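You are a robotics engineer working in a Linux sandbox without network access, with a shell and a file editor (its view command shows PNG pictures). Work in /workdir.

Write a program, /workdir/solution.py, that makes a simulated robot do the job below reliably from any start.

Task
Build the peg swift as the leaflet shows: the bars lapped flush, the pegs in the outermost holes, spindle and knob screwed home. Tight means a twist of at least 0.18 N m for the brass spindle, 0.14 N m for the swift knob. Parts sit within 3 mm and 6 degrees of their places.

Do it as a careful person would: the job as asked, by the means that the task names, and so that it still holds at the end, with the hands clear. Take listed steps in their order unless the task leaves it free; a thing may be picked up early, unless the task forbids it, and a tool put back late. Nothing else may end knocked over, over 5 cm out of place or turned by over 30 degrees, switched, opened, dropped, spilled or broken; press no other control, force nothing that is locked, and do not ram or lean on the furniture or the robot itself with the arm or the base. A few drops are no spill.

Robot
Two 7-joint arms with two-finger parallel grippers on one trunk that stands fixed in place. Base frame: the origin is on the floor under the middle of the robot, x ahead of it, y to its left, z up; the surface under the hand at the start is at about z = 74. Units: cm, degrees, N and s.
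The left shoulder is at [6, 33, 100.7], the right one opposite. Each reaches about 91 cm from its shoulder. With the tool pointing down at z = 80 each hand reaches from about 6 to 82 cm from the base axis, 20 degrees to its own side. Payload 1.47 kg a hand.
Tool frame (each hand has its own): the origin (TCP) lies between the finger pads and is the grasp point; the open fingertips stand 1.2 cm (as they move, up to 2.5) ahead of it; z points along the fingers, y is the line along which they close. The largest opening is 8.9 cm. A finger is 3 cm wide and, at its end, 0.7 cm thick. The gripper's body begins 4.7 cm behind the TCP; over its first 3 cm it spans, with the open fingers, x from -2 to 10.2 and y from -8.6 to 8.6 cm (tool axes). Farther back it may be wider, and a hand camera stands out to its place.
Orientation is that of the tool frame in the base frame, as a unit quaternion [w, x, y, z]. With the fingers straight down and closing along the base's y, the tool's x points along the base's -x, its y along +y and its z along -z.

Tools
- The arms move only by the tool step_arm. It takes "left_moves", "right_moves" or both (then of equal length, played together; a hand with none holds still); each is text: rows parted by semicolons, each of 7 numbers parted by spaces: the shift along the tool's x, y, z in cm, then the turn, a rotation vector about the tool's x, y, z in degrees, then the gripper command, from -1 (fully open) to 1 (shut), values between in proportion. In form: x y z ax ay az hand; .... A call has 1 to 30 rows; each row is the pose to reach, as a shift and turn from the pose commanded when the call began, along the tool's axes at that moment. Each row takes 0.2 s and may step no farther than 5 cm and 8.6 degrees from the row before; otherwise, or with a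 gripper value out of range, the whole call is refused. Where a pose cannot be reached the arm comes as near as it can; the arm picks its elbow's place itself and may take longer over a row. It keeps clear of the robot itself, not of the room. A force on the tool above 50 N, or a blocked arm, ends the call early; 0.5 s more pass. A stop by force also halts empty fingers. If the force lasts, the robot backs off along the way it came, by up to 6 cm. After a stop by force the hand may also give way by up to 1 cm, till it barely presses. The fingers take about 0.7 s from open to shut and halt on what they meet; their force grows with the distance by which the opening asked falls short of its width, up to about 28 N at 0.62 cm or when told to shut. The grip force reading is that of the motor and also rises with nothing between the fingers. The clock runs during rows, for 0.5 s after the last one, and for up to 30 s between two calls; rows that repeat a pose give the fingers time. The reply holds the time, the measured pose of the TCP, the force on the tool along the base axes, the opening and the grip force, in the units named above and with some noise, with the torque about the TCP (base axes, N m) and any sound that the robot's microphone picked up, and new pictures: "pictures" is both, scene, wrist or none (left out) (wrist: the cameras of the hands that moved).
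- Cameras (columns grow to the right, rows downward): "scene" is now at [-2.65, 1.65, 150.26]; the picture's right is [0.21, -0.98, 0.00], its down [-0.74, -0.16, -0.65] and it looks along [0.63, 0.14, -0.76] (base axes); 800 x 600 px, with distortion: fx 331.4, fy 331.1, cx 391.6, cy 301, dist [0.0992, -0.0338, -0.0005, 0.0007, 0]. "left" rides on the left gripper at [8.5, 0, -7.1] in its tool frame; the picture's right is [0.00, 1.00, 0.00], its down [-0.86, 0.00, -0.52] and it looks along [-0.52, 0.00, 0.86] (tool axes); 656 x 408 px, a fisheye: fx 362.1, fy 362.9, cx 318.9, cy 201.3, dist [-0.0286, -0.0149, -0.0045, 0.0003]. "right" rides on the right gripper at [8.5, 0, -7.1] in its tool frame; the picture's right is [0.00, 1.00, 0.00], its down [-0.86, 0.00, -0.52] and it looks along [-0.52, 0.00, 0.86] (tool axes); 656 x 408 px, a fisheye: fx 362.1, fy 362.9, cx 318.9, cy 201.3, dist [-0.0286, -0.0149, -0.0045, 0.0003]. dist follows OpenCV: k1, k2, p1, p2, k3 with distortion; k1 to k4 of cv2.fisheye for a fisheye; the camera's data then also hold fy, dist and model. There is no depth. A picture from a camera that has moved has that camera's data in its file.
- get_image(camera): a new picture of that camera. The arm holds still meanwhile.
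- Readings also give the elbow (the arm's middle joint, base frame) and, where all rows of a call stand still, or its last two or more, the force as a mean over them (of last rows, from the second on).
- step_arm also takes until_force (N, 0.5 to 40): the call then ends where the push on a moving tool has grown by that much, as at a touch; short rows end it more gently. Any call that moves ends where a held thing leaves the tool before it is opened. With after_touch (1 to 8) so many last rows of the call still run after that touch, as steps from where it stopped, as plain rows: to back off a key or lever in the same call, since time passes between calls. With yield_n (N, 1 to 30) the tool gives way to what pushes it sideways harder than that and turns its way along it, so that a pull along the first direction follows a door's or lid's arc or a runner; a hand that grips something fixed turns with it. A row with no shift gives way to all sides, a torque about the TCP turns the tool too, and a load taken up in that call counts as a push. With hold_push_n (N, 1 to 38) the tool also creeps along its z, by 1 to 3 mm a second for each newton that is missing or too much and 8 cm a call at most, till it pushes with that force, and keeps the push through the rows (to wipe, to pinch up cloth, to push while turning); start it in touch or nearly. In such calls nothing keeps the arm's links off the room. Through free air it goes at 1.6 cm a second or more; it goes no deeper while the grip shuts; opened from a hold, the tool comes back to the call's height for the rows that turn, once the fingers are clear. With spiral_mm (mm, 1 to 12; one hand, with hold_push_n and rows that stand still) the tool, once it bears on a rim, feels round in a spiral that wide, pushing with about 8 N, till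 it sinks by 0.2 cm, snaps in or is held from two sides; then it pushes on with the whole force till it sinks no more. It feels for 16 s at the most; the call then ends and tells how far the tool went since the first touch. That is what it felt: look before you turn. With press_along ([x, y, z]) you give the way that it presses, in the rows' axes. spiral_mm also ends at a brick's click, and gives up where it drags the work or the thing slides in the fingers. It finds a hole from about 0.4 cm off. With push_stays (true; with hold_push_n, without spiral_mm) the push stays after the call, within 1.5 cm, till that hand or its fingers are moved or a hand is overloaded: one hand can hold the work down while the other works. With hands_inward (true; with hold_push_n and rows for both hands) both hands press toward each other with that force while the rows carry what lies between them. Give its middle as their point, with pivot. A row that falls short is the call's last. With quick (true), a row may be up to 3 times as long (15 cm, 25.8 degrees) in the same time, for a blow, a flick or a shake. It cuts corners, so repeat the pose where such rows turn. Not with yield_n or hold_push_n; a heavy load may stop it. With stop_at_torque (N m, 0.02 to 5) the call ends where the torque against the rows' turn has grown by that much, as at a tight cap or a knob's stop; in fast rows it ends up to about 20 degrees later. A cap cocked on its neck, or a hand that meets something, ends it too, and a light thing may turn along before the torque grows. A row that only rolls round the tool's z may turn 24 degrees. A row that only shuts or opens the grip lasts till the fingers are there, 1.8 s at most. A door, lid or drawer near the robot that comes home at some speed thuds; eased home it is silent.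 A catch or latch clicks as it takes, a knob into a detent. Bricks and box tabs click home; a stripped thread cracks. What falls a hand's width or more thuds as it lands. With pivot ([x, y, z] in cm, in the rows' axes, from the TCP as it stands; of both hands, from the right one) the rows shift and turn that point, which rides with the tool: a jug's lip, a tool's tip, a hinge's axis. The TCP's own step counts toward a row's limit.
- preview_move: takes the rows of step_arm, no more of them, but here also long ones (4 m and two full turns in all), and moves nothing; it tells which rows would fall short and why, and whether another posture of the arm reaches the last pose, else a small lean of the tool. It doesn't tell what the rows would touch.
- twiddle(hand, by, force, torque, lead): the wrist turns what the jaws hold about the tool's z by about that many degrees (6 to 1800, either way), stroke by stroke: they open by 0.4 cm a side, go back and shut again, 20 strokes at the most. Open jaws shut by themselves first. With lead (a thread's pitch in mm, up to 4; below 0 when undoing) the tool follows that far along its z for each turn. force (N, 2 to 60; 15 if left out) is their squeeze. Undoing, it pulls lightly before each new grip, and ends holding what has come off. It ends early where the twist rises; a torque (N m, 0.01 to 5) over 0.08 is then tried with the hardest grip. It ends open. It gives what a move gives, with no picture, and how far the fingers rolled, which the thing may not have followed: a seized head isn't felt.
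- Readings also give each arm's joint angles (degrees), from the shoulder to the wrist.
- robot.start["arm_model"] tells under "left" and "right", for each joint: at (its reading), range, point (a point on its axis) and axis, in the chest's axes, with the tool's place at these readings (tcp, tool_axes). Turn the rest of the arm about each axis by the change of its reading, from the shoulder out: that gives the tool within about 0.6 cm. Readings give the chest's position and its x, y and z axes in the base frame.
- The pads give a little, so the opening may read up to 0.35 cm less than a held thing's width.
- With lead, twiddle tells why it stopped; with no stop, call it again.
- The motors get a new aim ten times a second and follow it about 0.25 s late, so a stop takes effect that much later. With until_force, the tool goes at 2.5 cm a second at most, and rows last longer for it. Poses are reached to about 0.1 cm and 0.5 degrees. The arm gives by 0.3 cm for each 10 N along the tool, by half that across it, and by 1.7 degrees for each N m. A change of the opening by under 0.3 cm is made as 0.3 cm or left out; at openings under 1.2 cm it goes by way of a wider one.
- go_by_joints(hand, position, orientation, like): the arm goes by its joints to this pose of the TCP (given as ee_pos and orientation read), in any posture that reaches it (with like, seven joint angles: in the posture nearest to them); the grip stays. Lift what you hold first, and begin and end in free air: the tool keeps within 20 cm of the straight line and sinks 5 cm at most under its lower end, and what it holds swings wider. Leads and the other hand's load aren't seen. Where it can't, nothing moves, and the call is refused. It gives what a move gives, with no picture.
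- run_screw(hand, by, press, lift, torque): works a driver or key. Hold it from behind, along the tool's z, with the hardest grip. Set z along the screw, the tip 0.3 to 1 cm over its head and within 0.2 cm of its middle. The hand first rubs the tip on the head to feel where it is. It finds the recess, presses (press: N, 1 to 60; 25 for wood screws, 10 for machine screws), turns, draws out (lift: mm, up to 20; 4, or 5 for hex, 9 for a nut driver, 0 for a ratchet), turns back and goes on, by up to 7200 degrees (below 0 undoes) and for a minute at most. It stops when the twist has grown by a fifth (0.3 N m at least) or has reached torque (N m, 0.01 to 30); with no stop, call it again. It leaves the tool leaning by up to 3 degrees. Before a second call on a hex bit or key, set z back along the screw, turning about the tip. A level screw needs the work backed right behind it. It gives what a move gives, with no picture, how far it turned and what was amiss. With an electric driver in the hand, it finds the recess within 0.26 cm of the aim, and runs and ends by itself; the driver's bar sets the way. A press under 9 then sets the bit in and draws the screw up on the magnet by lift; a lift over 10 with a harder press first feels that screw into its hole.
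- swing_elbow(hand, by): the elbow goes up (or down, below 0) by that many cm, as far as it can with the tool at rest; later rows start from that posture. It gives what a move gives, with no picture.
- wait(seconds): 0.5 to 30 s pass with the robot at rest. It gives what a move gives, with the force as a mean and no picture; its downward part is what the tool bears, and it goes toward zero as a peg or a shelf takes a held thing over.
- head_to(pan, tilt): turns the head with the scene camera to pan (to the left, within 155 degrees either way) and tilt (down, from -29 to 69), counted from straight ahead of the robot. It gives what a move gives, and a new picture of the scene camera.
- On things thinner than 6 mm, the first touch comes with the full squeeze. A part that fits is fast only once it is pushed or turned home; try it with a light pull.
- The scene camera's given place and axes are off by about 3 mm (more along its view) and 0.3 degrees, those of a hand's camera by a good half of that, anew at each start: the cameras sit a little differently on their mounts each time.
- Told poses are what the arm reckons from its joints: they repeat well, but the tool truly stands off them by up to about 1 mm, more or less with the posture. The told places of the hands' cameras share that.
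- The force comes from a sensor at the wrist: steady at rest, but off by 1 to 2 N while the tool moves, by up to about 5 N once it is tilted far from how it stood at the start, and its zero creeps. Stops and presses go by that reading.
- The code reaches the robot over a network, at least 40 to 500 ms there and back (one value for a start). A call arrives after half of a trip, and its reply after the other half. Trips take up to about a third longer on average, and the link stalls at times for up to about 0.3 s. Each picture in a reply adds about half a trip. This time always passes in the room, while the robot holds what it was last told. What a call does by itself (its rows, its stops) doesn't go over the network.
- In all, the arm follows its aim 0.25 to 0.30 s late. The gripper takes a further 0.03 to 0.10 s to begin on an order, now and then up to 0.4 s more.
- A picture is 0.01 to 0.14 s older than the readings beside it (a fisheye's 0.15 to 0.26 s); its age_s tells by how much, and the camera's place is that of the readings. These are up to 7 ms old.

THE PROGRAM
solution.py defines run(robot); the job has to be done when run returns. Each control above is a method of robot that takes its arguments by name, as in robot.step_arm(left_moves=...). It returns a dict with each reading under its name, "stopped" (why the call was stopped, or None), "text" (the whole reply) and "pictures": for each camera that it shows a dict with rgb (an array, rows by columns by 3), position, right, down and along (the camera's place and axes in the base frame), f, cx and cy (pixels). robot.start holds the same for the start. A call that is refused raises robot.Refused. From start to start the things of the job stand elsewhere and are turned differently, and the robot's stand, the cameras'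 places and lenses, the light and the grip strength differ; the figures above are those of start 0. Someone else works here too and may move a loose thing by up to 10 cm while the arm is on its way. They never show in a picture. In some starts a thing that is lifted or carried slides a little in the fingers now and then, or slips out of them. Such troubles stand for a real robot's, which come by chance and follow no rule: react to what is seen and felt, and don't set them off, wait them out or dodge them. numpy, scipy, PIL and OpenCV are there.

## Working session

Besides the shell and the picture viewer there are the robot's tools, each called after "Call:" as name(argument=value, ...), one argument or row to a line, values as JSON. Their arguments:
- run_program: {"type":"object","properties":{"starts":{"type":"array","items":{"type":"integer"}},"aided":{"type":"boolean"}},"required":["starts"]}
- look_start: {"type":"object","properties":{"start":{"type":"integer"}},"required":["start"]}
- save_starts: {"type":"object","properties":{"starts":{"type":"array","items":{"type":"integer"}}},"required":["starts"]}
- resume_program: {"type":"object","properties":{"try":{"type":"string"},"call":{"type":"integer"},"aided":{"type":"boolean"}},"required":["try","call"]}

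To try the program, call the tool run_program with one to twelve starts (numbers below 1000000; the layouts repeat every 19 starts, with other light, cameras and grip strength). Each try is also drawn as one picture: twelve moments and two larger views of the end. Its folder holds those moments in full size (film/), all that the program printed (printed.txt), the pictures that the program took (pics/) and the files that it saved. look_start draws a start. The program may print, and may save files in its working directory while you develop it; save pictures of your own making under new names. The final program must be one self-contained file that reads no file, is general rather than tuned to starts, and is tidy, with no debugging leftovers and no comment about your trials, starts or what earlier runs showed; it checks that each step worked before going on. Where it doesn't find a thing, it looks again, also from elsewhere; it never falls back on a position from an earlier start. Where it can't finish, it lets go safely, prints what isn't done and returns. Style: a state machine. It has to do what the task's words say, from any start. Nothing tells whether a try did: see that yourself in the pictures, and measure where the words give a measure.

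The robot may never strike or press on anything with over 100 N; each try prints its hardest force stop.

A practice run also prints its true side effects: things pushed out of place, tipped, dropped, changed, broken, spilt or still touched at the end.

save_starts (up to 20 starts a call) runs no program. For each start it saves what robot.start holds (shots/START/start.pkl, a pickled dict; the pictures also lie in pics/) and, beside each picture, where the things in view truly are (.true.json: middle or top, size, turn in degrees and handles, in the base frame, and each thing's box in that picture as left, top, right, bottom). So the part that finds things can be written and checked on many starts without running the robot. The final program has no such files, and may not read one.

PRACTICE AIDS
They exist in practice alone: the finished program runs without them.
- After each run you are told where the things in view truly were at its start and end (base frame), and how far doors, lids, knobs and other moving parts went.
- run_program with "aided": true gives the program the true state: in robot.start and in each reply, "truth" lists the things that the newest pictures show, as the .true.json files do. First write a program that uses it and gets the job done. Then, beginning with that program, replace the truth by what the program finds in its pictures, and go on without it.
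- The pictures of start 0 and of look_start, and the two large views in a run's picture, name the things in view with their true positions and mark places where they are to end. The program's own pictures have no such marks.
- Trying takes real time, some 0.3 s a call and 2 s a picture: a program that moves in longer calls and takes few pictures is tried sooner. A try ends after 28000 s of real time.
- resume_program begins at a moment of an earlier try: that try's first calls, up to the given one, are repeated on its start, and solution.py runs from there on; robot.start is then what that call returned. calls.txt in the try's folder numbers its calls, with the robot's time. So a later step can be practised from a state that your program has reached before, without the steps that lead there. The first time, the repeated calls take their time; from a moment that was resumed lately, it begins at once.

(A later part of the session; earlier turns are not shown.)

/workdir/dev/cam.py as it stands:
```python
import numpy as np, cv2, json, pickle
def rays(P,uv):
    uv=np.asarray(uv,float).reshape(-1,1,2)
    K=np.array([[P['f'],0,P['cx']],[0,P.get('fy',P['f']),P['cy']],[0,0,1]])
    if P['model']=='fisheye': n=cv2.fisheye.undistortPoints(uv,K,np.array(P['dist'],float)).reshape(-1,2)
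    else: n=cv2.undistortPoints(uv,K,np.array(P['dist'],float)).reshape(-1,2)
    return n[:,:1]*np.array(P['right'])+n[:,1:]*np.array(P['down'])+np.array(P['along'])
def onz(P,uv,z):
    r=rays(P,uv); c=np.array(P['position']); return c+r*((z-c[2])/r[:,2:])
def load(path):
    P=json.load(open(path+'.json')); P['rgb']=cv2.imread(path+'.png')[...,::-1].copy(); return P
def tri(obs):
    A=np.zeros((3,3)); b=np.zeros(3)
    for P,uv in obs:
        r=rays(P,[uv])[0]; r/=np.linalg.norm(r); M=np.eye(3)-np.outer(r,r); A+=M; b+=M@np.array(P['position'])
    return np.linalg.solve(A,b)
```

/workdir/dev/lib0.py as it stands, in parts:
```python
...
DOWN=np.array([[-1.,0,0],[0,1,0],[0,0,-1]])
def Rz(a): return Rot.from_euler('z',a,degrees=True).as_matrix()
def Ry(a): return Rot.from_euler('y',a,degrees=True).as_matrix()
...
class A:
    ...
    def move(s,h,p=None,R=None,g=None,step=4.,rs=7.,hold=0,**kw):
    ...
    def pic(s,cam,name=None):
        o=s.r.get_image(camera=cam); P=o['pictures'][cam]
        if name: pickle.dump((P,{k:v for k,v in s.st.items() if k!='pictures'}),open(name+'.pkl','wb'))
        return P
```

View /tmp/a.png

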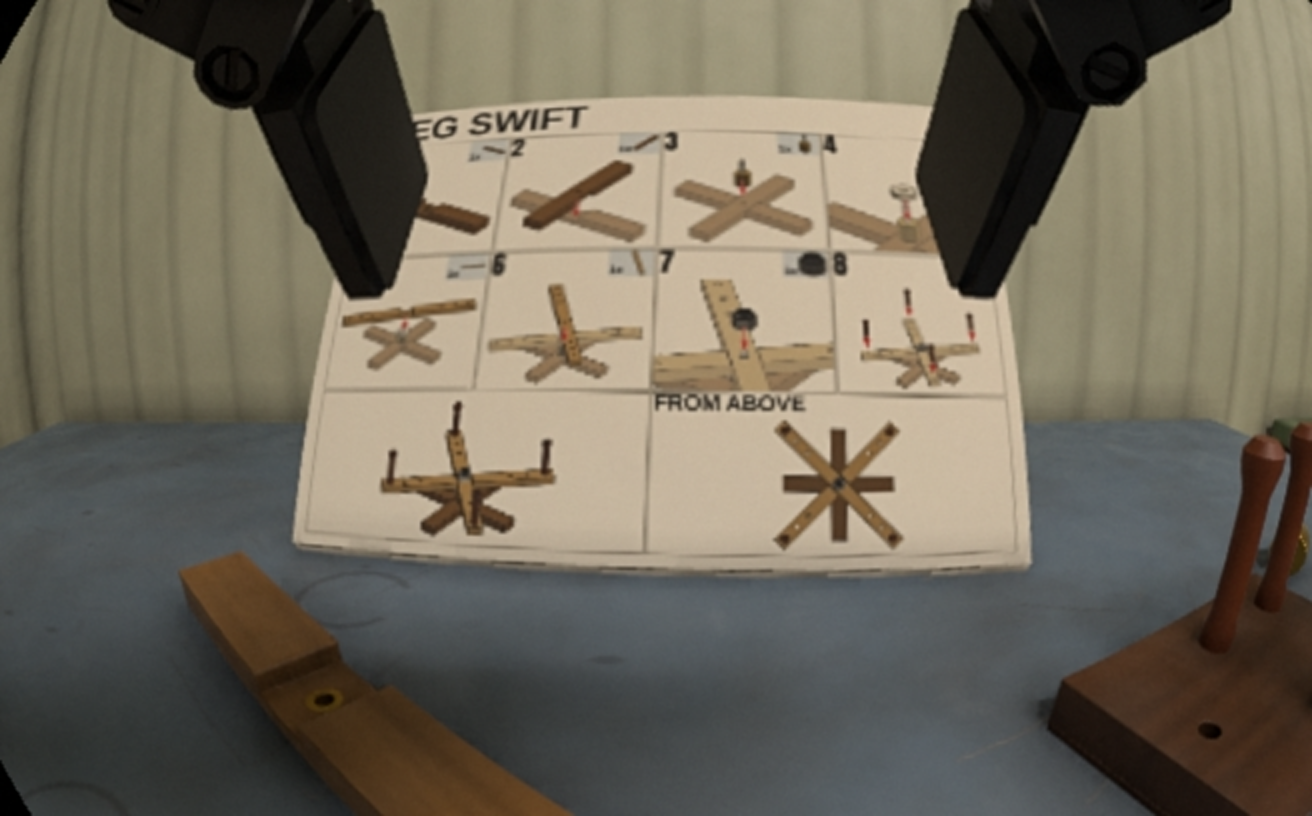

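View /tmp/b.png

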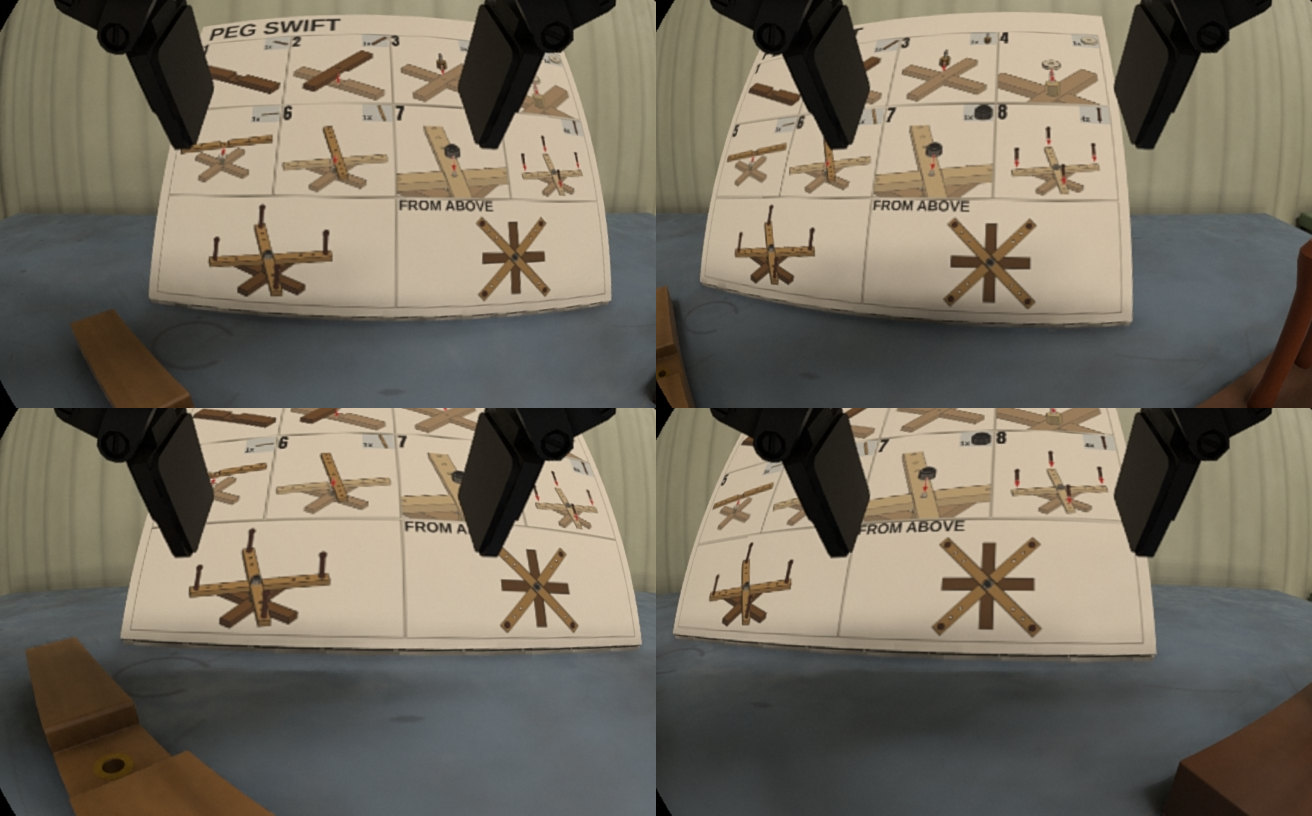

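View /workdir/runs/004_start0/film.png

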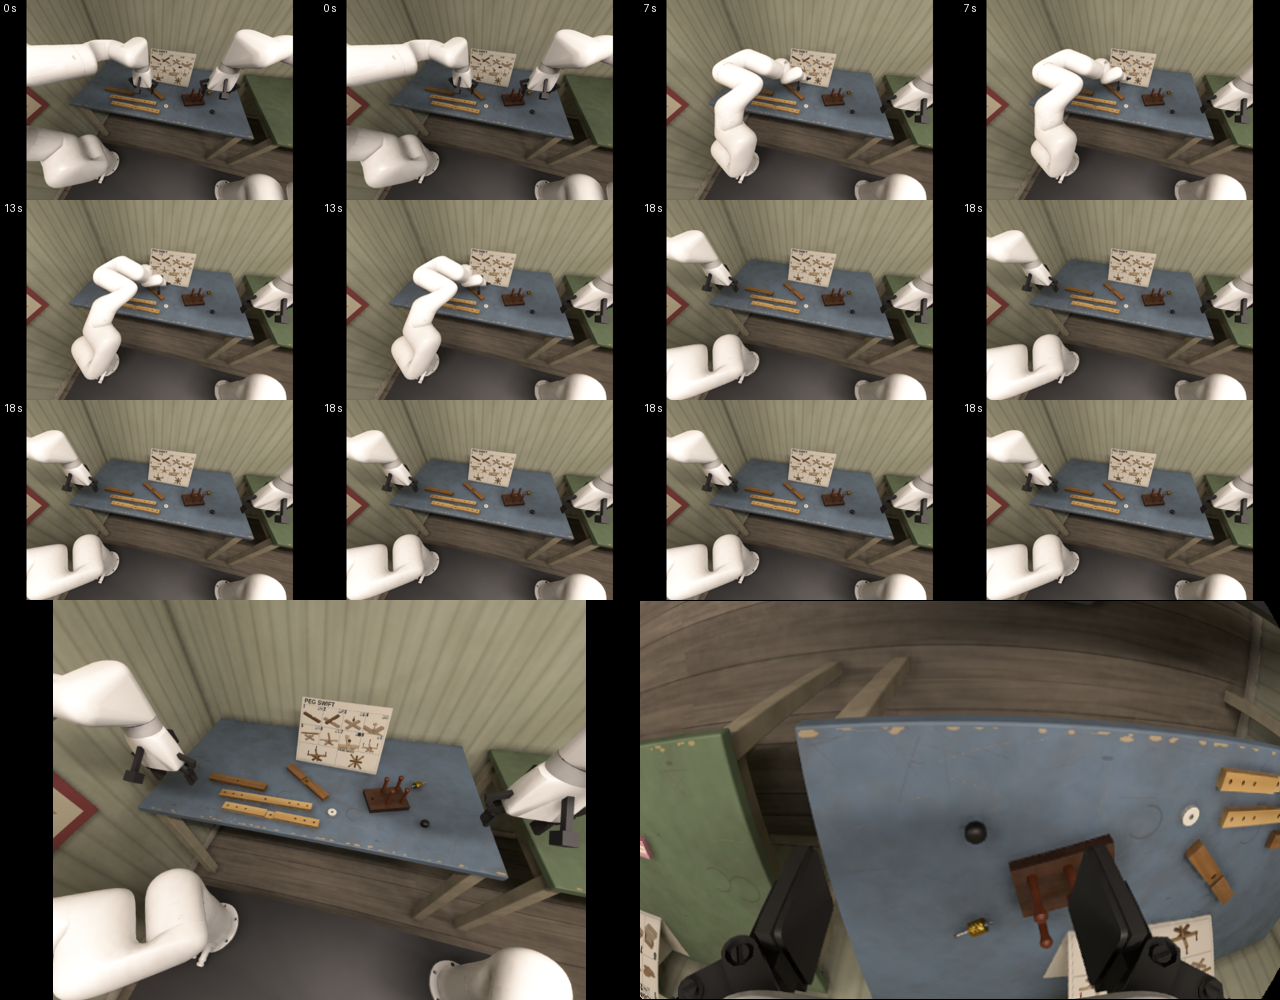

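```bash
cd /workdir; cat >> dev/cam.py <<'EOF'
def proj(P,X):
    X=np.asarray(X,float); d=X-np.array(P['position'])
    x=d@np.array(P['right']); y=d@np.array(P['down']); z=d@np.array(P['along']); k=P['dist']
    if P['model']=='fisheye':
        r=np.hypot(x,y)+1e-12; t=np.arctan2(r,z); t2=t*t
        s=t*(1+t2*(k[0]+t2*(k[1]+t2*(k[2]+t2*k[3]))))/r; u=x*s; v=y*s
    else:
        a=x/z; b=y/z; r2=a*a+b*b; s=1+r2*(k[0]+r2*(k[1]+r2*k[4]))
        u=a*s+2*k[2]*a*b+k[3]*(r2+2*a*a); v=b*s+k[2]*(r2+2*b*b)+2*k[3]*a*b
    return np.stack([P['cx']+P['f']*u,P['cy']+P.get('fy',P['f'])*v],-1)
def top(P,z,xr,yr,res,grid=0):
    xs=np.arange(xr[1],xr[0],-res); ys=np.arange(yr[1],yr[0],-res)
    X=np.stack(list(np.meshgrid(xs,ys,indexing='ij'))+[np.full((len(xs),len(ys)),float(z))],-1)
    uv=proj(P,X).astype(np.float32)
    im=cv2.remap(P['rgb'],uv[...,0],uv[...,1],cv2.INTER_CUBIC)
    if grid:
        for x in np.arange(np.ceil(xr[0]/grid)*grid,xr[1],grid):
            r=int(round((xr[1]-x)/res)); im[r:r+1,::4]=(255,255,0); cv2.putText(im,'%g'%x,(0,r),0,.4,(255,255,255))
        for y in np.arange(np.ceil(yr[0]/grid)*grid,yr[1],grid):
            c=int(round((yr[1]-y)/res)); im[::4,c:c+1]=(255,255,0); cv2.putText(im,'%g'%y,(c,12),0,.4,(255,255,255))
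    return im
def save(path,im): cv2.imwrite(path,im[...,::-1])
def pk(path): return pickle.load(open(path,'rb'))[0]
EOF
python3 -c "
import sys; sys.path.insert(0,'dev')
from cam import *
P=pk('runs/004_start0/s1.pkl')
save('/tmp/a.png',top(P,75.5,(35,95),(-60,90),.11,10))
"

```

```text
(no output)
```

View /tmp/a.png

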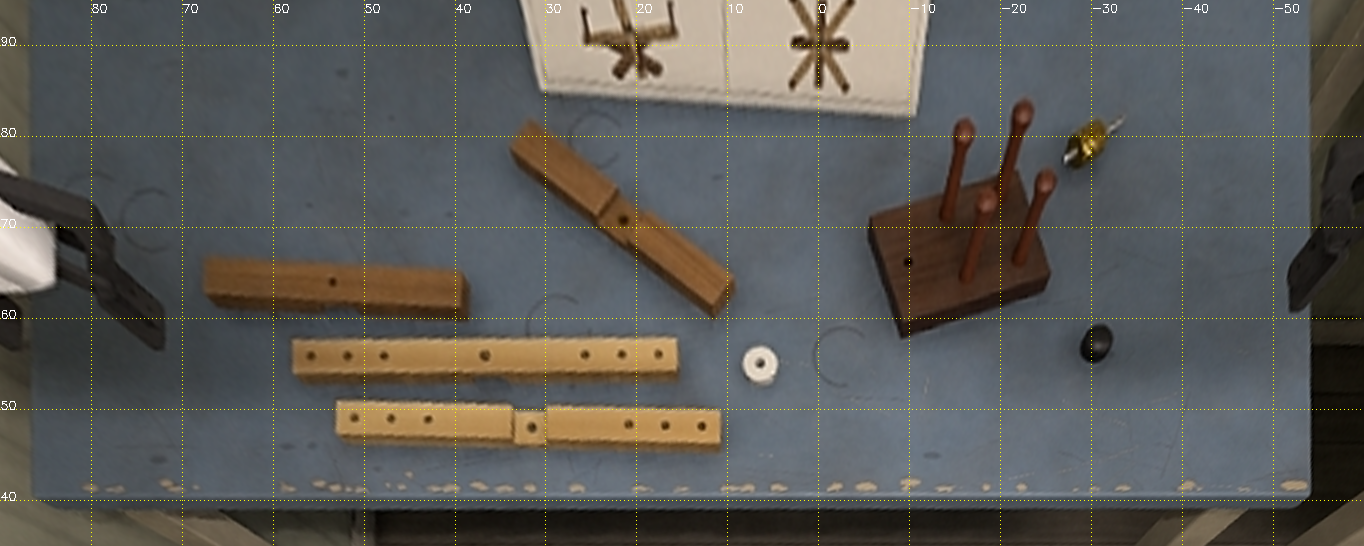

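```bash
cd /workdir; cat >> dev/lib0.py <<'EOF'
CAM=np.array([8.5,0,-7.1])
def view(a,h,tgt,dist,az,tilt,name):
    """tilt: the camera's axis from straight down; az: its heading"""
    R=Rz(az)@Ry(31.2-tilt)@DOWN
    al=R@np.array([-0.518,0,0.855])
    p=np.array(tgt)-al*dist-R@CAM
    o=a.move(h,p,R,pictures='none') if False else a.move(h,p,R)
    e=np.linalg.norm(np.array(o[h+'_ee_pos'])-p)
    print(name,np.round(p,1),'err %.2f'%e,o[h+'_joint angles'],o.get(h+" joints allow a turn about the tool's z of"))
    a.move(h,hold=1)
    return a.pic(h,name)
EOF
cat dev/lib0.py > solution.py; cat >> solution.py <<'EOF'
def run(robot):
    a=A(robot)
    a.move('right',[35,-40,108])
    view(a,'left',[70,21,76],22,0,20,'fa1')
    view(a,'left',[70,21,76],16,-30,55,'fa2')
    view(a,'left',[70,21,76],22,40,20,'fa3')
    view(a,'left',[63,53,76],22,0,10,'fb1')
    view(a,'left',[63,53,76],17,0,60,'fb2')
    view(a,'left',[52,34,76],26,0,0,'ar1')
    view(a,'left',[48,31,76],16,0,55,'ar2')
    view(a,'left',[48,16,76],17,0,20,'ar3')
    view(a,'left',[55,6,74.5],16,0,10,'w1')
    view(a,'left',[55,6,74.5],15,0,60,'w2')
    a.move('left',[40,35,105],DOWN)
    view(a,'right',[57,-31,75],17,0,10,'k1')
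    view(a,'right',[57,-31,75],15,0,65,'k2')
    view(a,'right',[66,-16,79],24,0,65,'r2')
    a.move('right',[55,-20,98])
    view(a,'right',[66,-16,77],28,0,10,'r1')
    view(a,'right',[79,-31,75],28,0,31,'s0')
    a.move('right',[72,-40,98],Rz(40)@DOWN)
    view(a,'right',[79,-31,75],15,50,35,'s1')
    view(a,'right',[79,-31,75],14,50,60,'s2')
    a.move('right',[72,-40,98],Rz(40)@DOWN)
    a.move('right',[45,-40,105],DOWN)
    o=a.move('left',[70,14,97],Ry(-45)@DOWN); a.pic('left','l1')
    o=a.move('left',[80,16,98],Ry(-45)@DOWN); a.pic('left','l2')
    o=a.move('left',[80,8,98],Ry(-45)@DOWN); a.pic('left','l3')
    o=a.move('left',[80,0,98],Ry(-45)@DOWN); a.pic('left','l4')
EOF
```

```text
(no output)
```

Call:
run_program(
  starts=[0],
)

```text
start 0: the program ran to its end; ended at 79 s after 65 calls; force stops 0; side effects: none; picture: runs/005_start0/film.png
truly, at the start (base frame, cm): 
truly, at the end (base frame, cm): 
fa1 [69.4 21.  88. ] err 0.18 [17.3, 54.7, -16.4, 48.5, 14.6, 89.4, -175.2] [0.0, -360.0]
fa2 [67.9 22.2 82.1] err 0.06 [-35.4, 41.0, 46.2, 109.2, -43.0, 23.6, -175.2] [10.0, -360.0]
fa3 [69.6 20.6 88. ] err 0.03 [-11.3, 53.5, 37.2, 58.8, -20.2, 81.7, -121.4] [60.0, -320.0]
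fb1 [64.5 53.  88. ] err 2.10 [-34.2, 76.1, 84.2, 35.3, -75.8, 118.6, -175.5] [0.0, -350.0]
fb2 [59.2 53.  82.4] err 2.40 [-97.0, 91.1, 90.4, 124.3, -106.6, 65.7, -147.0] [30.0, -330.0]
ar1 [55.6 34.  91.5] err 2.69 [-39.8, 71.8, 89.3, 68.5, -54.4, 121.1, -141.8] [40.0, -340.0]
ar2 [45.5 31.  82.1] err 3.27 [-88.7, 81.2, 94.4, 152.2, -105.0, 74.9, -109.9] [70.0, -290.0]
ar3 [49.1 16.  83.4] err 3.47 [-41.2, 79.0, 92.8, 105.8, -69.0, 93.9, -112.4] [60.0, -320.0]
w1 [57.6  6.  80.6] err 3.41 [-4.2, 82.7, 84.3, 52.2, -65.0, 103.3, -127.9] [40.0, -310.0]
w2 [52.9  6.  79.9] err 3.64 [-30.4, 69.4, 80.2, 118.0, -106.4, 72.8, -84.6] [90.0, -280.0]
k1 [ 59.4 -31.   82. ] err 0.05 [141.1, -58.7, -117.1, 82.2, -43.0, 90.4, -152.1] [350.0, -30.0]
k2 [ 54.4 -31.   80.2] err 0.06 [108.5, -33.7, -113.5, 138.1, -112.3, 22.4, -91.0] [300.0, -140.0]
r2 [ 55.3 -16.   88. ] err 0.04 [121.7, -25.8, -99.9, 133.8, -84.4, 32.5, -94.8] [270.0, -80.0]
r1 [ 66.5 -16.   94.9] err 1.17 [174.8, -65.1, -109.8, 36.3, -51.1, 112.8, -148.8] [320.0, -20.0]
s0 [ 73.1 -31.   91.9] err 1.34 [142.2, -61.4, -103.7, 69.4, -60.7, 84.1, -152.2] [350.0, -20.0]
s1 [ 79.2 -30.7  80.8] err 16.58 [139.2, -78.8, -75.3, 66.4, -87.6, 102.8, -175.4] [350.0, 0.0]
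s2 [ 78.2 -32.   79.9] err 16.55 [114.8, -93.2, -71.9, 101.5, -98.0, 79.2, -167.8] [340.0, 0.0]
```

```bash
cd /workdir; cat >> dev/cam.py <<'EOF'
def mont(ims,cols,path,labels=None):
    h=max(i.shape[0] for i in ims); w=max(i.shape[1] for i in ims); rows=(len(ims)+cols-1)//cols
    M=np.zeros((rows*h,cols*w,3),np.uint8)
    for k,i in enumerate(ims):
        i=np.ascontiguousarray(i).copy()
        if labels: cv2.putText(i,str(labels[k]),(4,16),0,.55,(255,255,0),1)
        M[(k//cols)*h:(k//cols)*h+i.shape[0],(k%cols)*w:(k%cols)*w+i.shape[1]]=i
    save(path,M)
EOF
python3 -c "
import sys; sys.path.insert(0,'dev')
from cam import *
n='fa1 fa2 fb2 ar1 ar2 ar3'.split()
mont([pk(f'runs/005_start0/{x}.pkl')['rgb'][::-1,::-1] for x in n],2,'/tmp/a.png',n)
n='w1 w2 k1 k2 r1 r2 s0 s2'.split()
mont([pk(f'runs/005_start0/{x}.pkl')['rgb'][::-1,::-1] for x in n],2,'/tmp/b.png',n)
n='l1 l2 l3 l4'.split()
mont([pk(f'runs/005_start0/{x}.pkl')['rgb'][::-1,::-1] for x in n],2,'/tmp/c.png',n)
"

```

```text
(no output)
```

View /tmp/a.png

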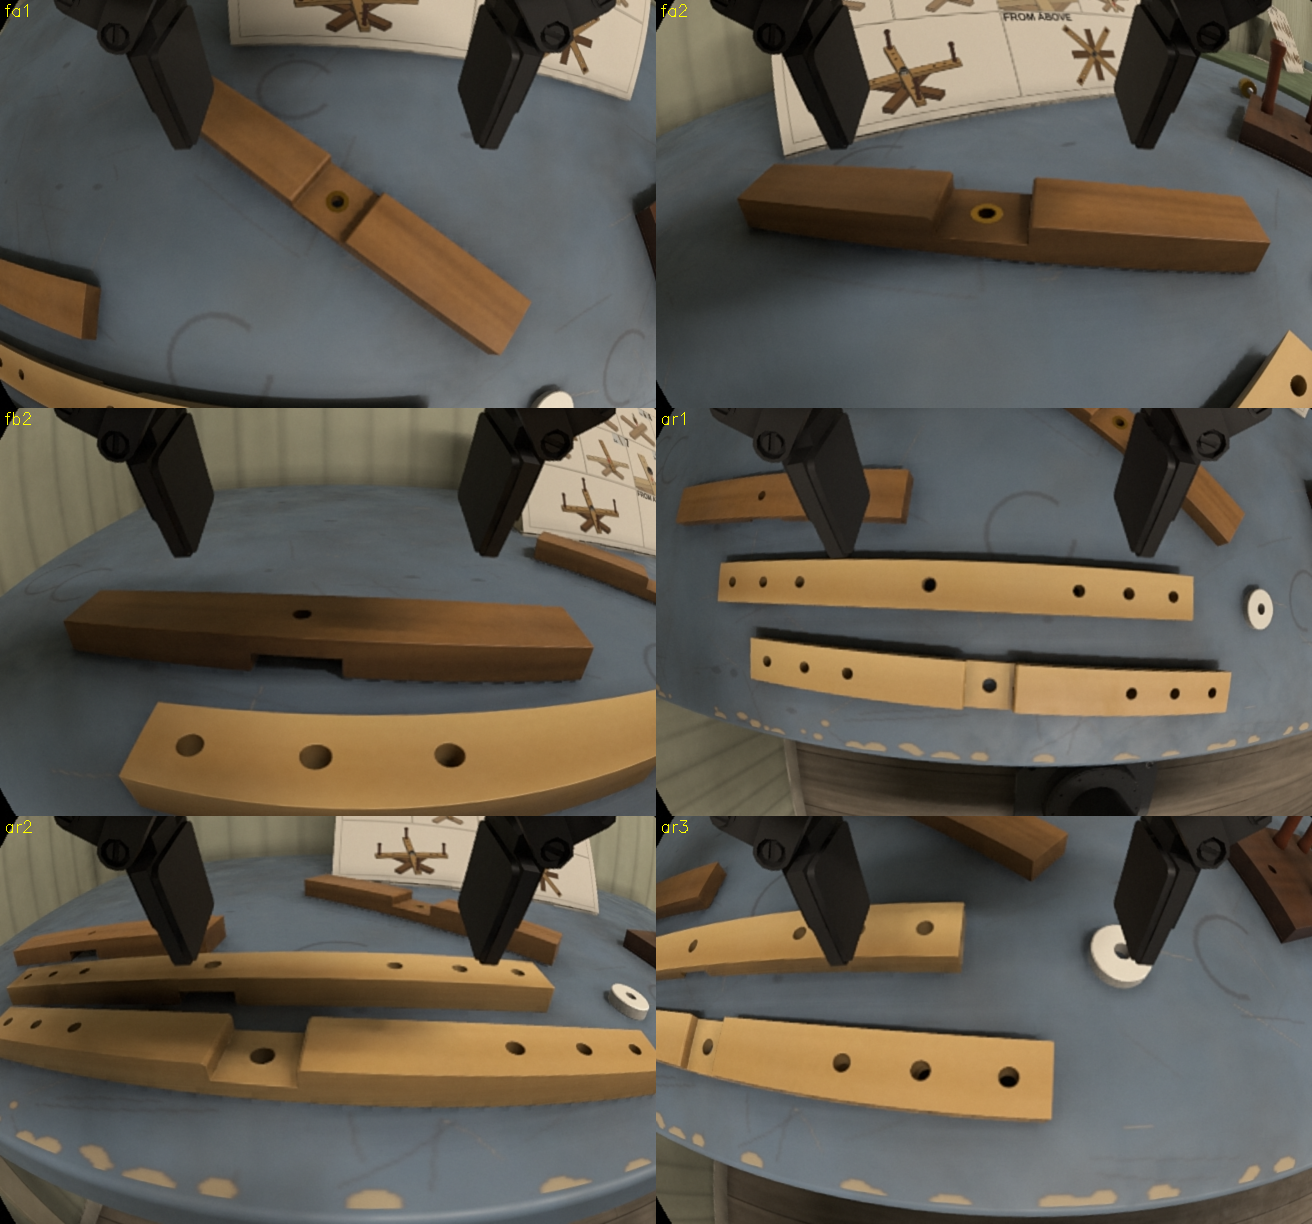

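View /tmp/b.png

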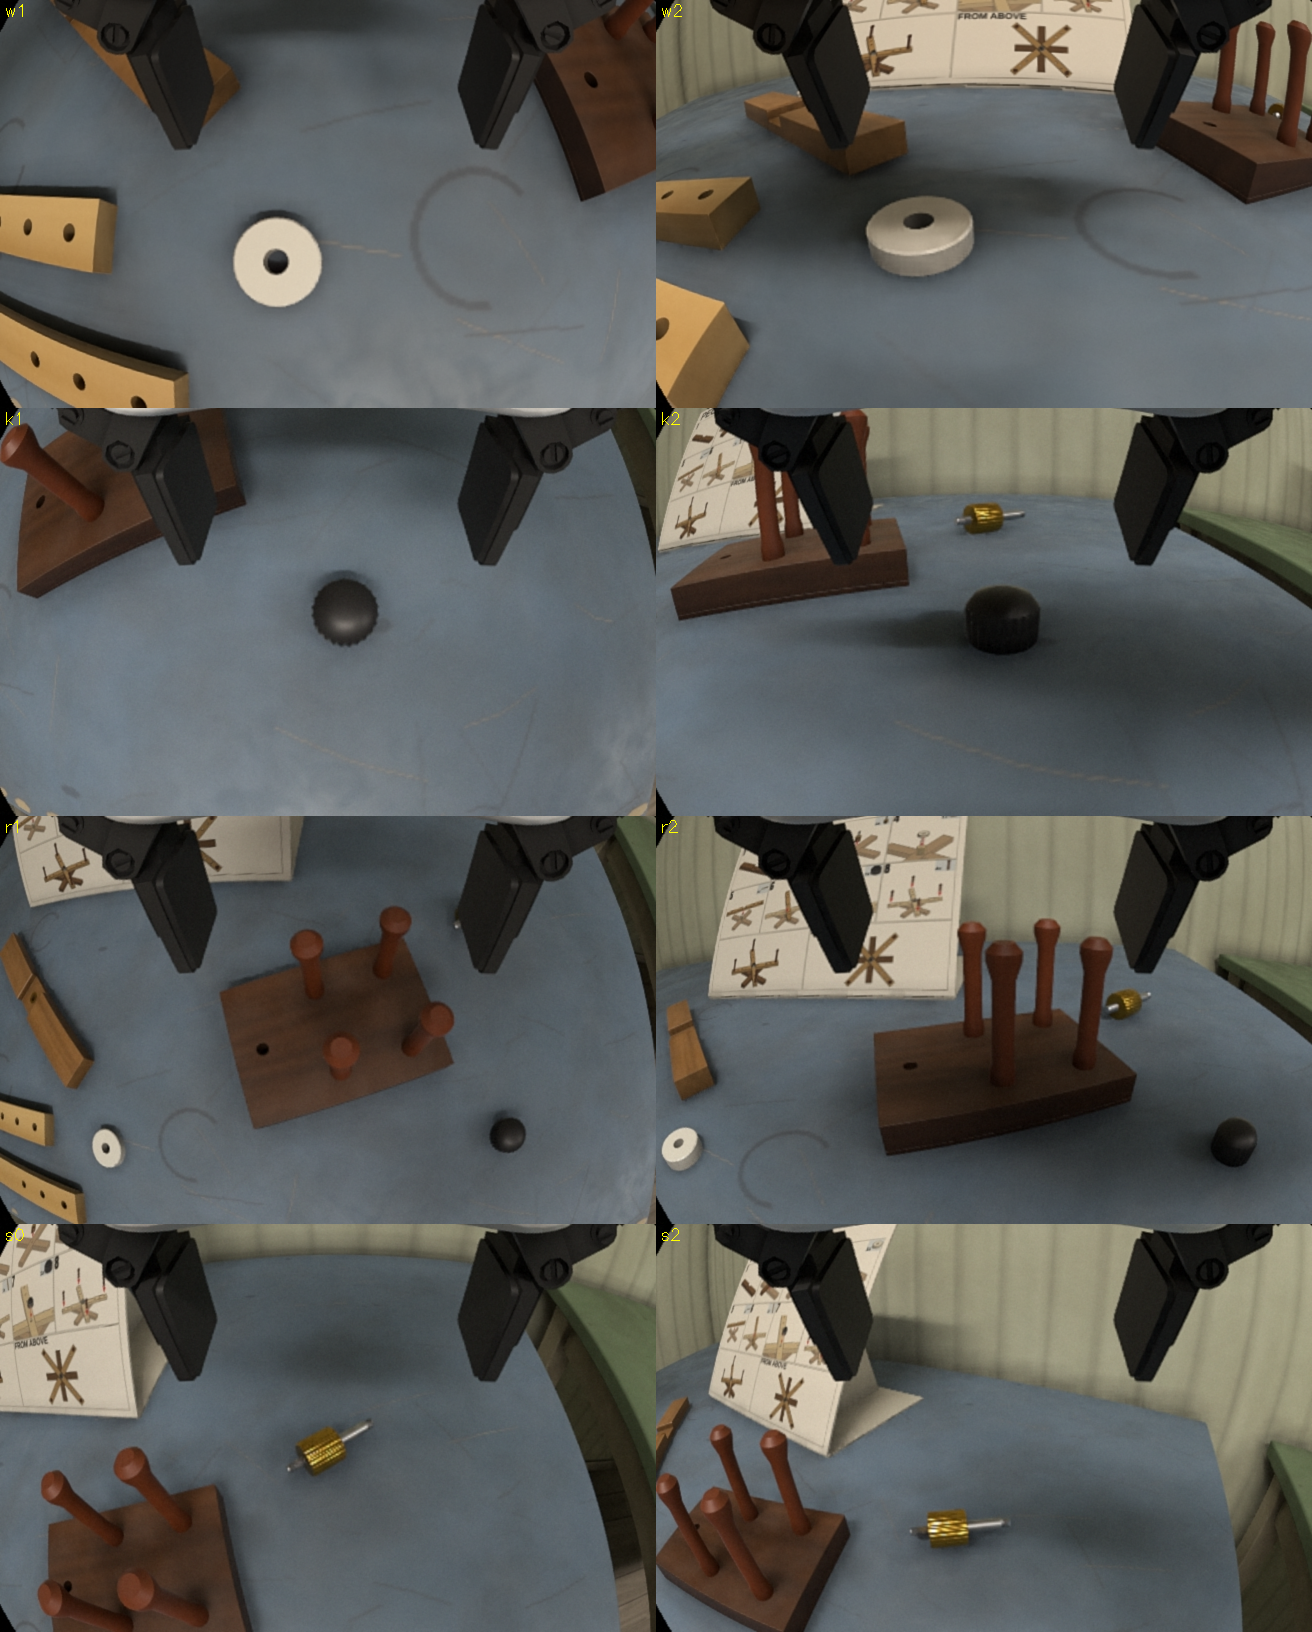

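View /tmp/c.png

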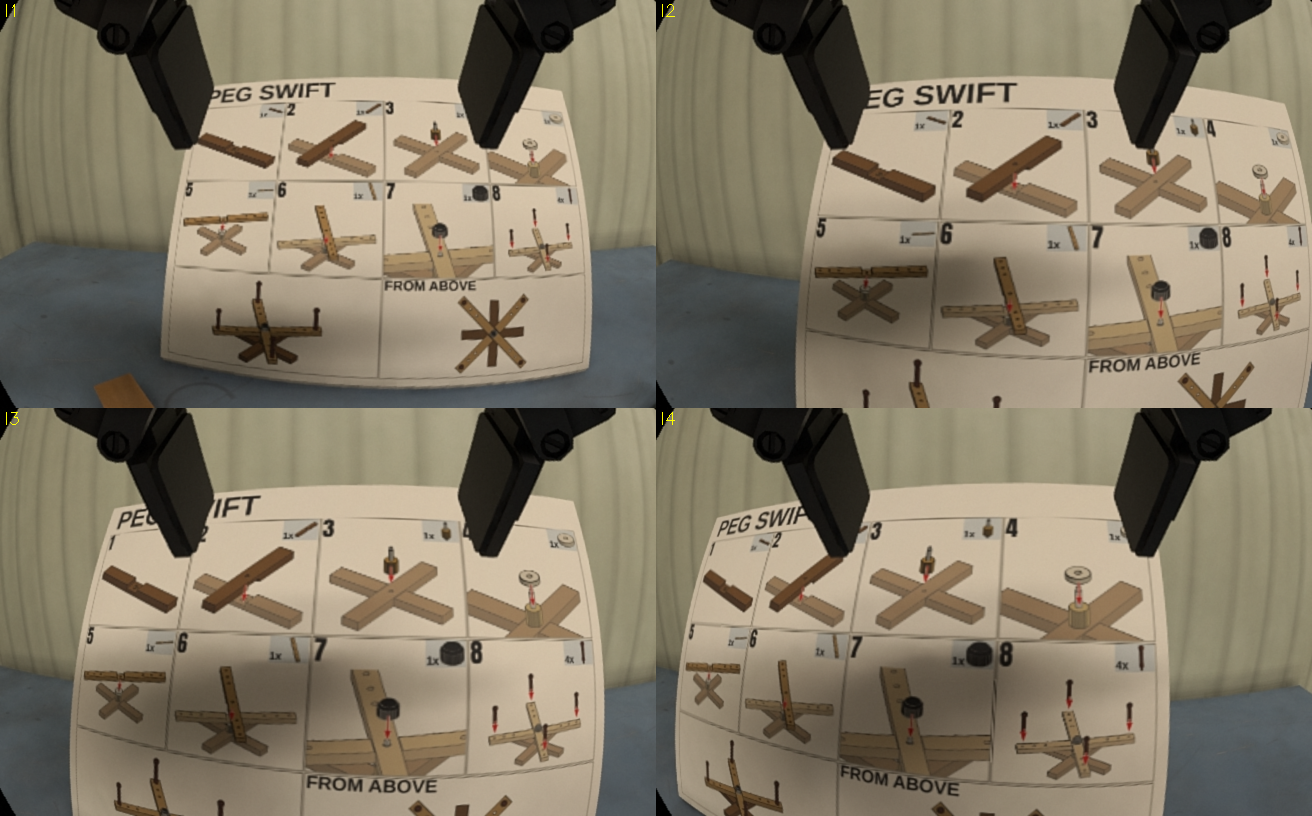

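```bash
cd /workdir; cat > dev/m1.py <<'EOF'
import sys; sys.path.insert(0,'dev')
from cam import *
np.set_printoptions(precision=2,suppress=True)
G=lambda n:pk(f'runs/005_start0/{n}.pkl')
def T(*o): 
    obs=[(G(n),(655-u%656,407-v%408)) for n,u,v in o]; X=tri(obs)
    return X, [np.round(proj(P,X)-uv,1).tolist() for P,uv in obs]
print('insert',T(('fa1',337,202),('fa2',987,213),('ar1',1121,422)))
print('A corner',T(('fa1',531,304),('fa2',1243,196)))
print('A corner2',T(('fa1',499,353),('fa2',1270,243)))
print('B hole',T(('fb2',302,614),('ar1',762,495)))
print('armA hole',T(('ar1',989,685),('ar2',262,1056),('ar3',708,1047)))
print('armA h1',T(('ar1',1131,693),('ar2',515,1048),('ar3',841,1063)))
print('armA h2',T(('ar1',1175,693),('ar2',584,1049),('ar3',920,1070)))
print('armA h3',T(('ar1',1212,692),('ar2',635,1049),('ar3',1008,1077)))
print('armB h3',T(('ar1',1173,597),('ar2',517,972),('ar3',925,928),('w1',69,232)))
print('armB c',T(('ar1',929,585),('ar2',213,965)))
print('washer',T(('w1',276,261),('w2',918,221),('ar1',1261,609)))
print('rack hole',T(('r1',262,1049),('r2',910,1066),('k1',40,502)))
print('peg',T(('r1',341,1051),('r2',1004,944)))
print('peg',T(('r1',438,1018),('r2',1097,941)))
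print('peg',T(('r1',307,942),('r2',972,925)))
print('peg',T(('r1',396,918),('r2',1047,922)))
print('rack c',T(('r1',254,1128),('r2',882,1129)))
print('rack c',T(('r1',452,1062),('r2',1135,1072)))
print('rack c',T(('r1',221,992),('r2',874,1033)))
print('sp tip',T(('s0',372,1421),('s2',1011,1523),('k2',1025,514)))
print('sp tip',T(('s0',288,1470),('s2',909,1531),('k2',956,521)))
print('knob',T(('k1',345,610),('k2',1004,594)))
EOF
python3 dev/m1.py; python3 -c "
import sys; sys.path.insert(0,'dev')
from cam import *
G=lambda n:pk(f'runs/005_start0/{n}.pkl')['rgb'][::-1,::-1]
def c(n,u,v,w,h,s): 
    i=G(n)[v-h:v+h,u-w:u+w].astype(float); i=255*(i/255)**.7
    return cv2.resize(i.astype(np.uint8),None,fx=s,fy=s,interpolation=cv2.INTER_CUBIC)
mont([c('s2',304,303,66,40,5),c('k2',346,212,66,40,5),c('fa2',330,215,66,40,5),c('ar2',262,240,66,40,5),c('w2',264,236,66,44,5),c('fb2',300,240,66,40,5)],2,'/tmp/a.png')
"
```

```text
insert (array([70.47, 20.86, 75.3 ]), [[-0.0, -0.4], [-0.3, -0.5], [-0.0, 0.5]])
A corner (array([63.47,  8.88, 76.37]), [[0.2, 0.6], [-0.7, -0.2]])
A corner2 (array([60.58, 11.2 , 76.18]), [[-0.3, -0.9], [1.0, 0.3]])
B hole (array([62.97, 52.21, 76.16]), [[-1.9, -2.0], [1.1, 0.5]])
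armA hole (array([48.07, 31.23, 74.79]), [[-0.5, 0.4], [-0.6, -1.9], [1.2, 0.7]])
armA h1 (array([47.79, 20.3 , 75.74]), [[-0.6, 0.1], [-0.2, -1.4], [1.1, 0.8]])
armA h2 (array([47.7 , 16.3 , 75.76]), [[-0.2, 0.3], [-0.4, -0.6], [0.8, 0.2]])
armA h3 (array([47.59, 12.34, 75.77]), [[-0.5, -0.1], [0.1, -0.6], [0.7, 0.5]])
armB h3 (array([55.41, 17.  , 75.67]), [[-0.5, 1.1], [-0.7, -1.7], [0.6, 0.3], [1.2, -0.5]])
armB c (array([55.24, 35.88, 75.8 ]), [[-0.5, 0.2], [0.6, -0.0]])
washer (array([55.03,  5.95, 74.96]), [[0.8, -0.7], [0.9, -2.5], [-0.8, 0.9]])
rack hole (array([ 64.63, -10.46,  76.11]), [[-0.8, 0.2], [0.1, -1.8], [1.2, 1.1]])
peg (array([ 62.84, -16.64,  84.82]), [[0.1, 0.0], [-0.2, -0.0]])
peg (array([ 64.73, -22.22,  84.71]), [[0.6, 0.1], [-0.6, 0.1]])
peg (array([ 69.54, -14.61,  84.68]), [[0.1, -0.0], [-0.1, -0.0]])
peg (array([ 71.33, -20.16,  84.66]), [[0.4, 0.0], [-0.4, 0.0]])
rack c (array([ 58.3 , -10.03,  76.19]), [[-1.2, 0.2], [1.8, 0.2]])
rack c (array([ 63.43, -25.6 ,  76.39]), [[0.7, 0.2], [-0.9, 0.1]])
rack c (array([69.47, -6.48, 76.26]), [[0.4, -0.1], [-0.4, -0.0]])
sp tip (array([ 81.54, -34.52,  74.99]), [[-1.0, 0.5], [0.3, -0.5], [0.6, 0.0]])
sp tip (array([ 76.82, -27.71,  75.16]), [[0.5, 1.3], [-0.1, -2.0], [0.2, 0.6]])
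knob (array([ 56.87, -31.49,  75.84]), [[-0.3, -0.0], [0.3, -0.0]])
```

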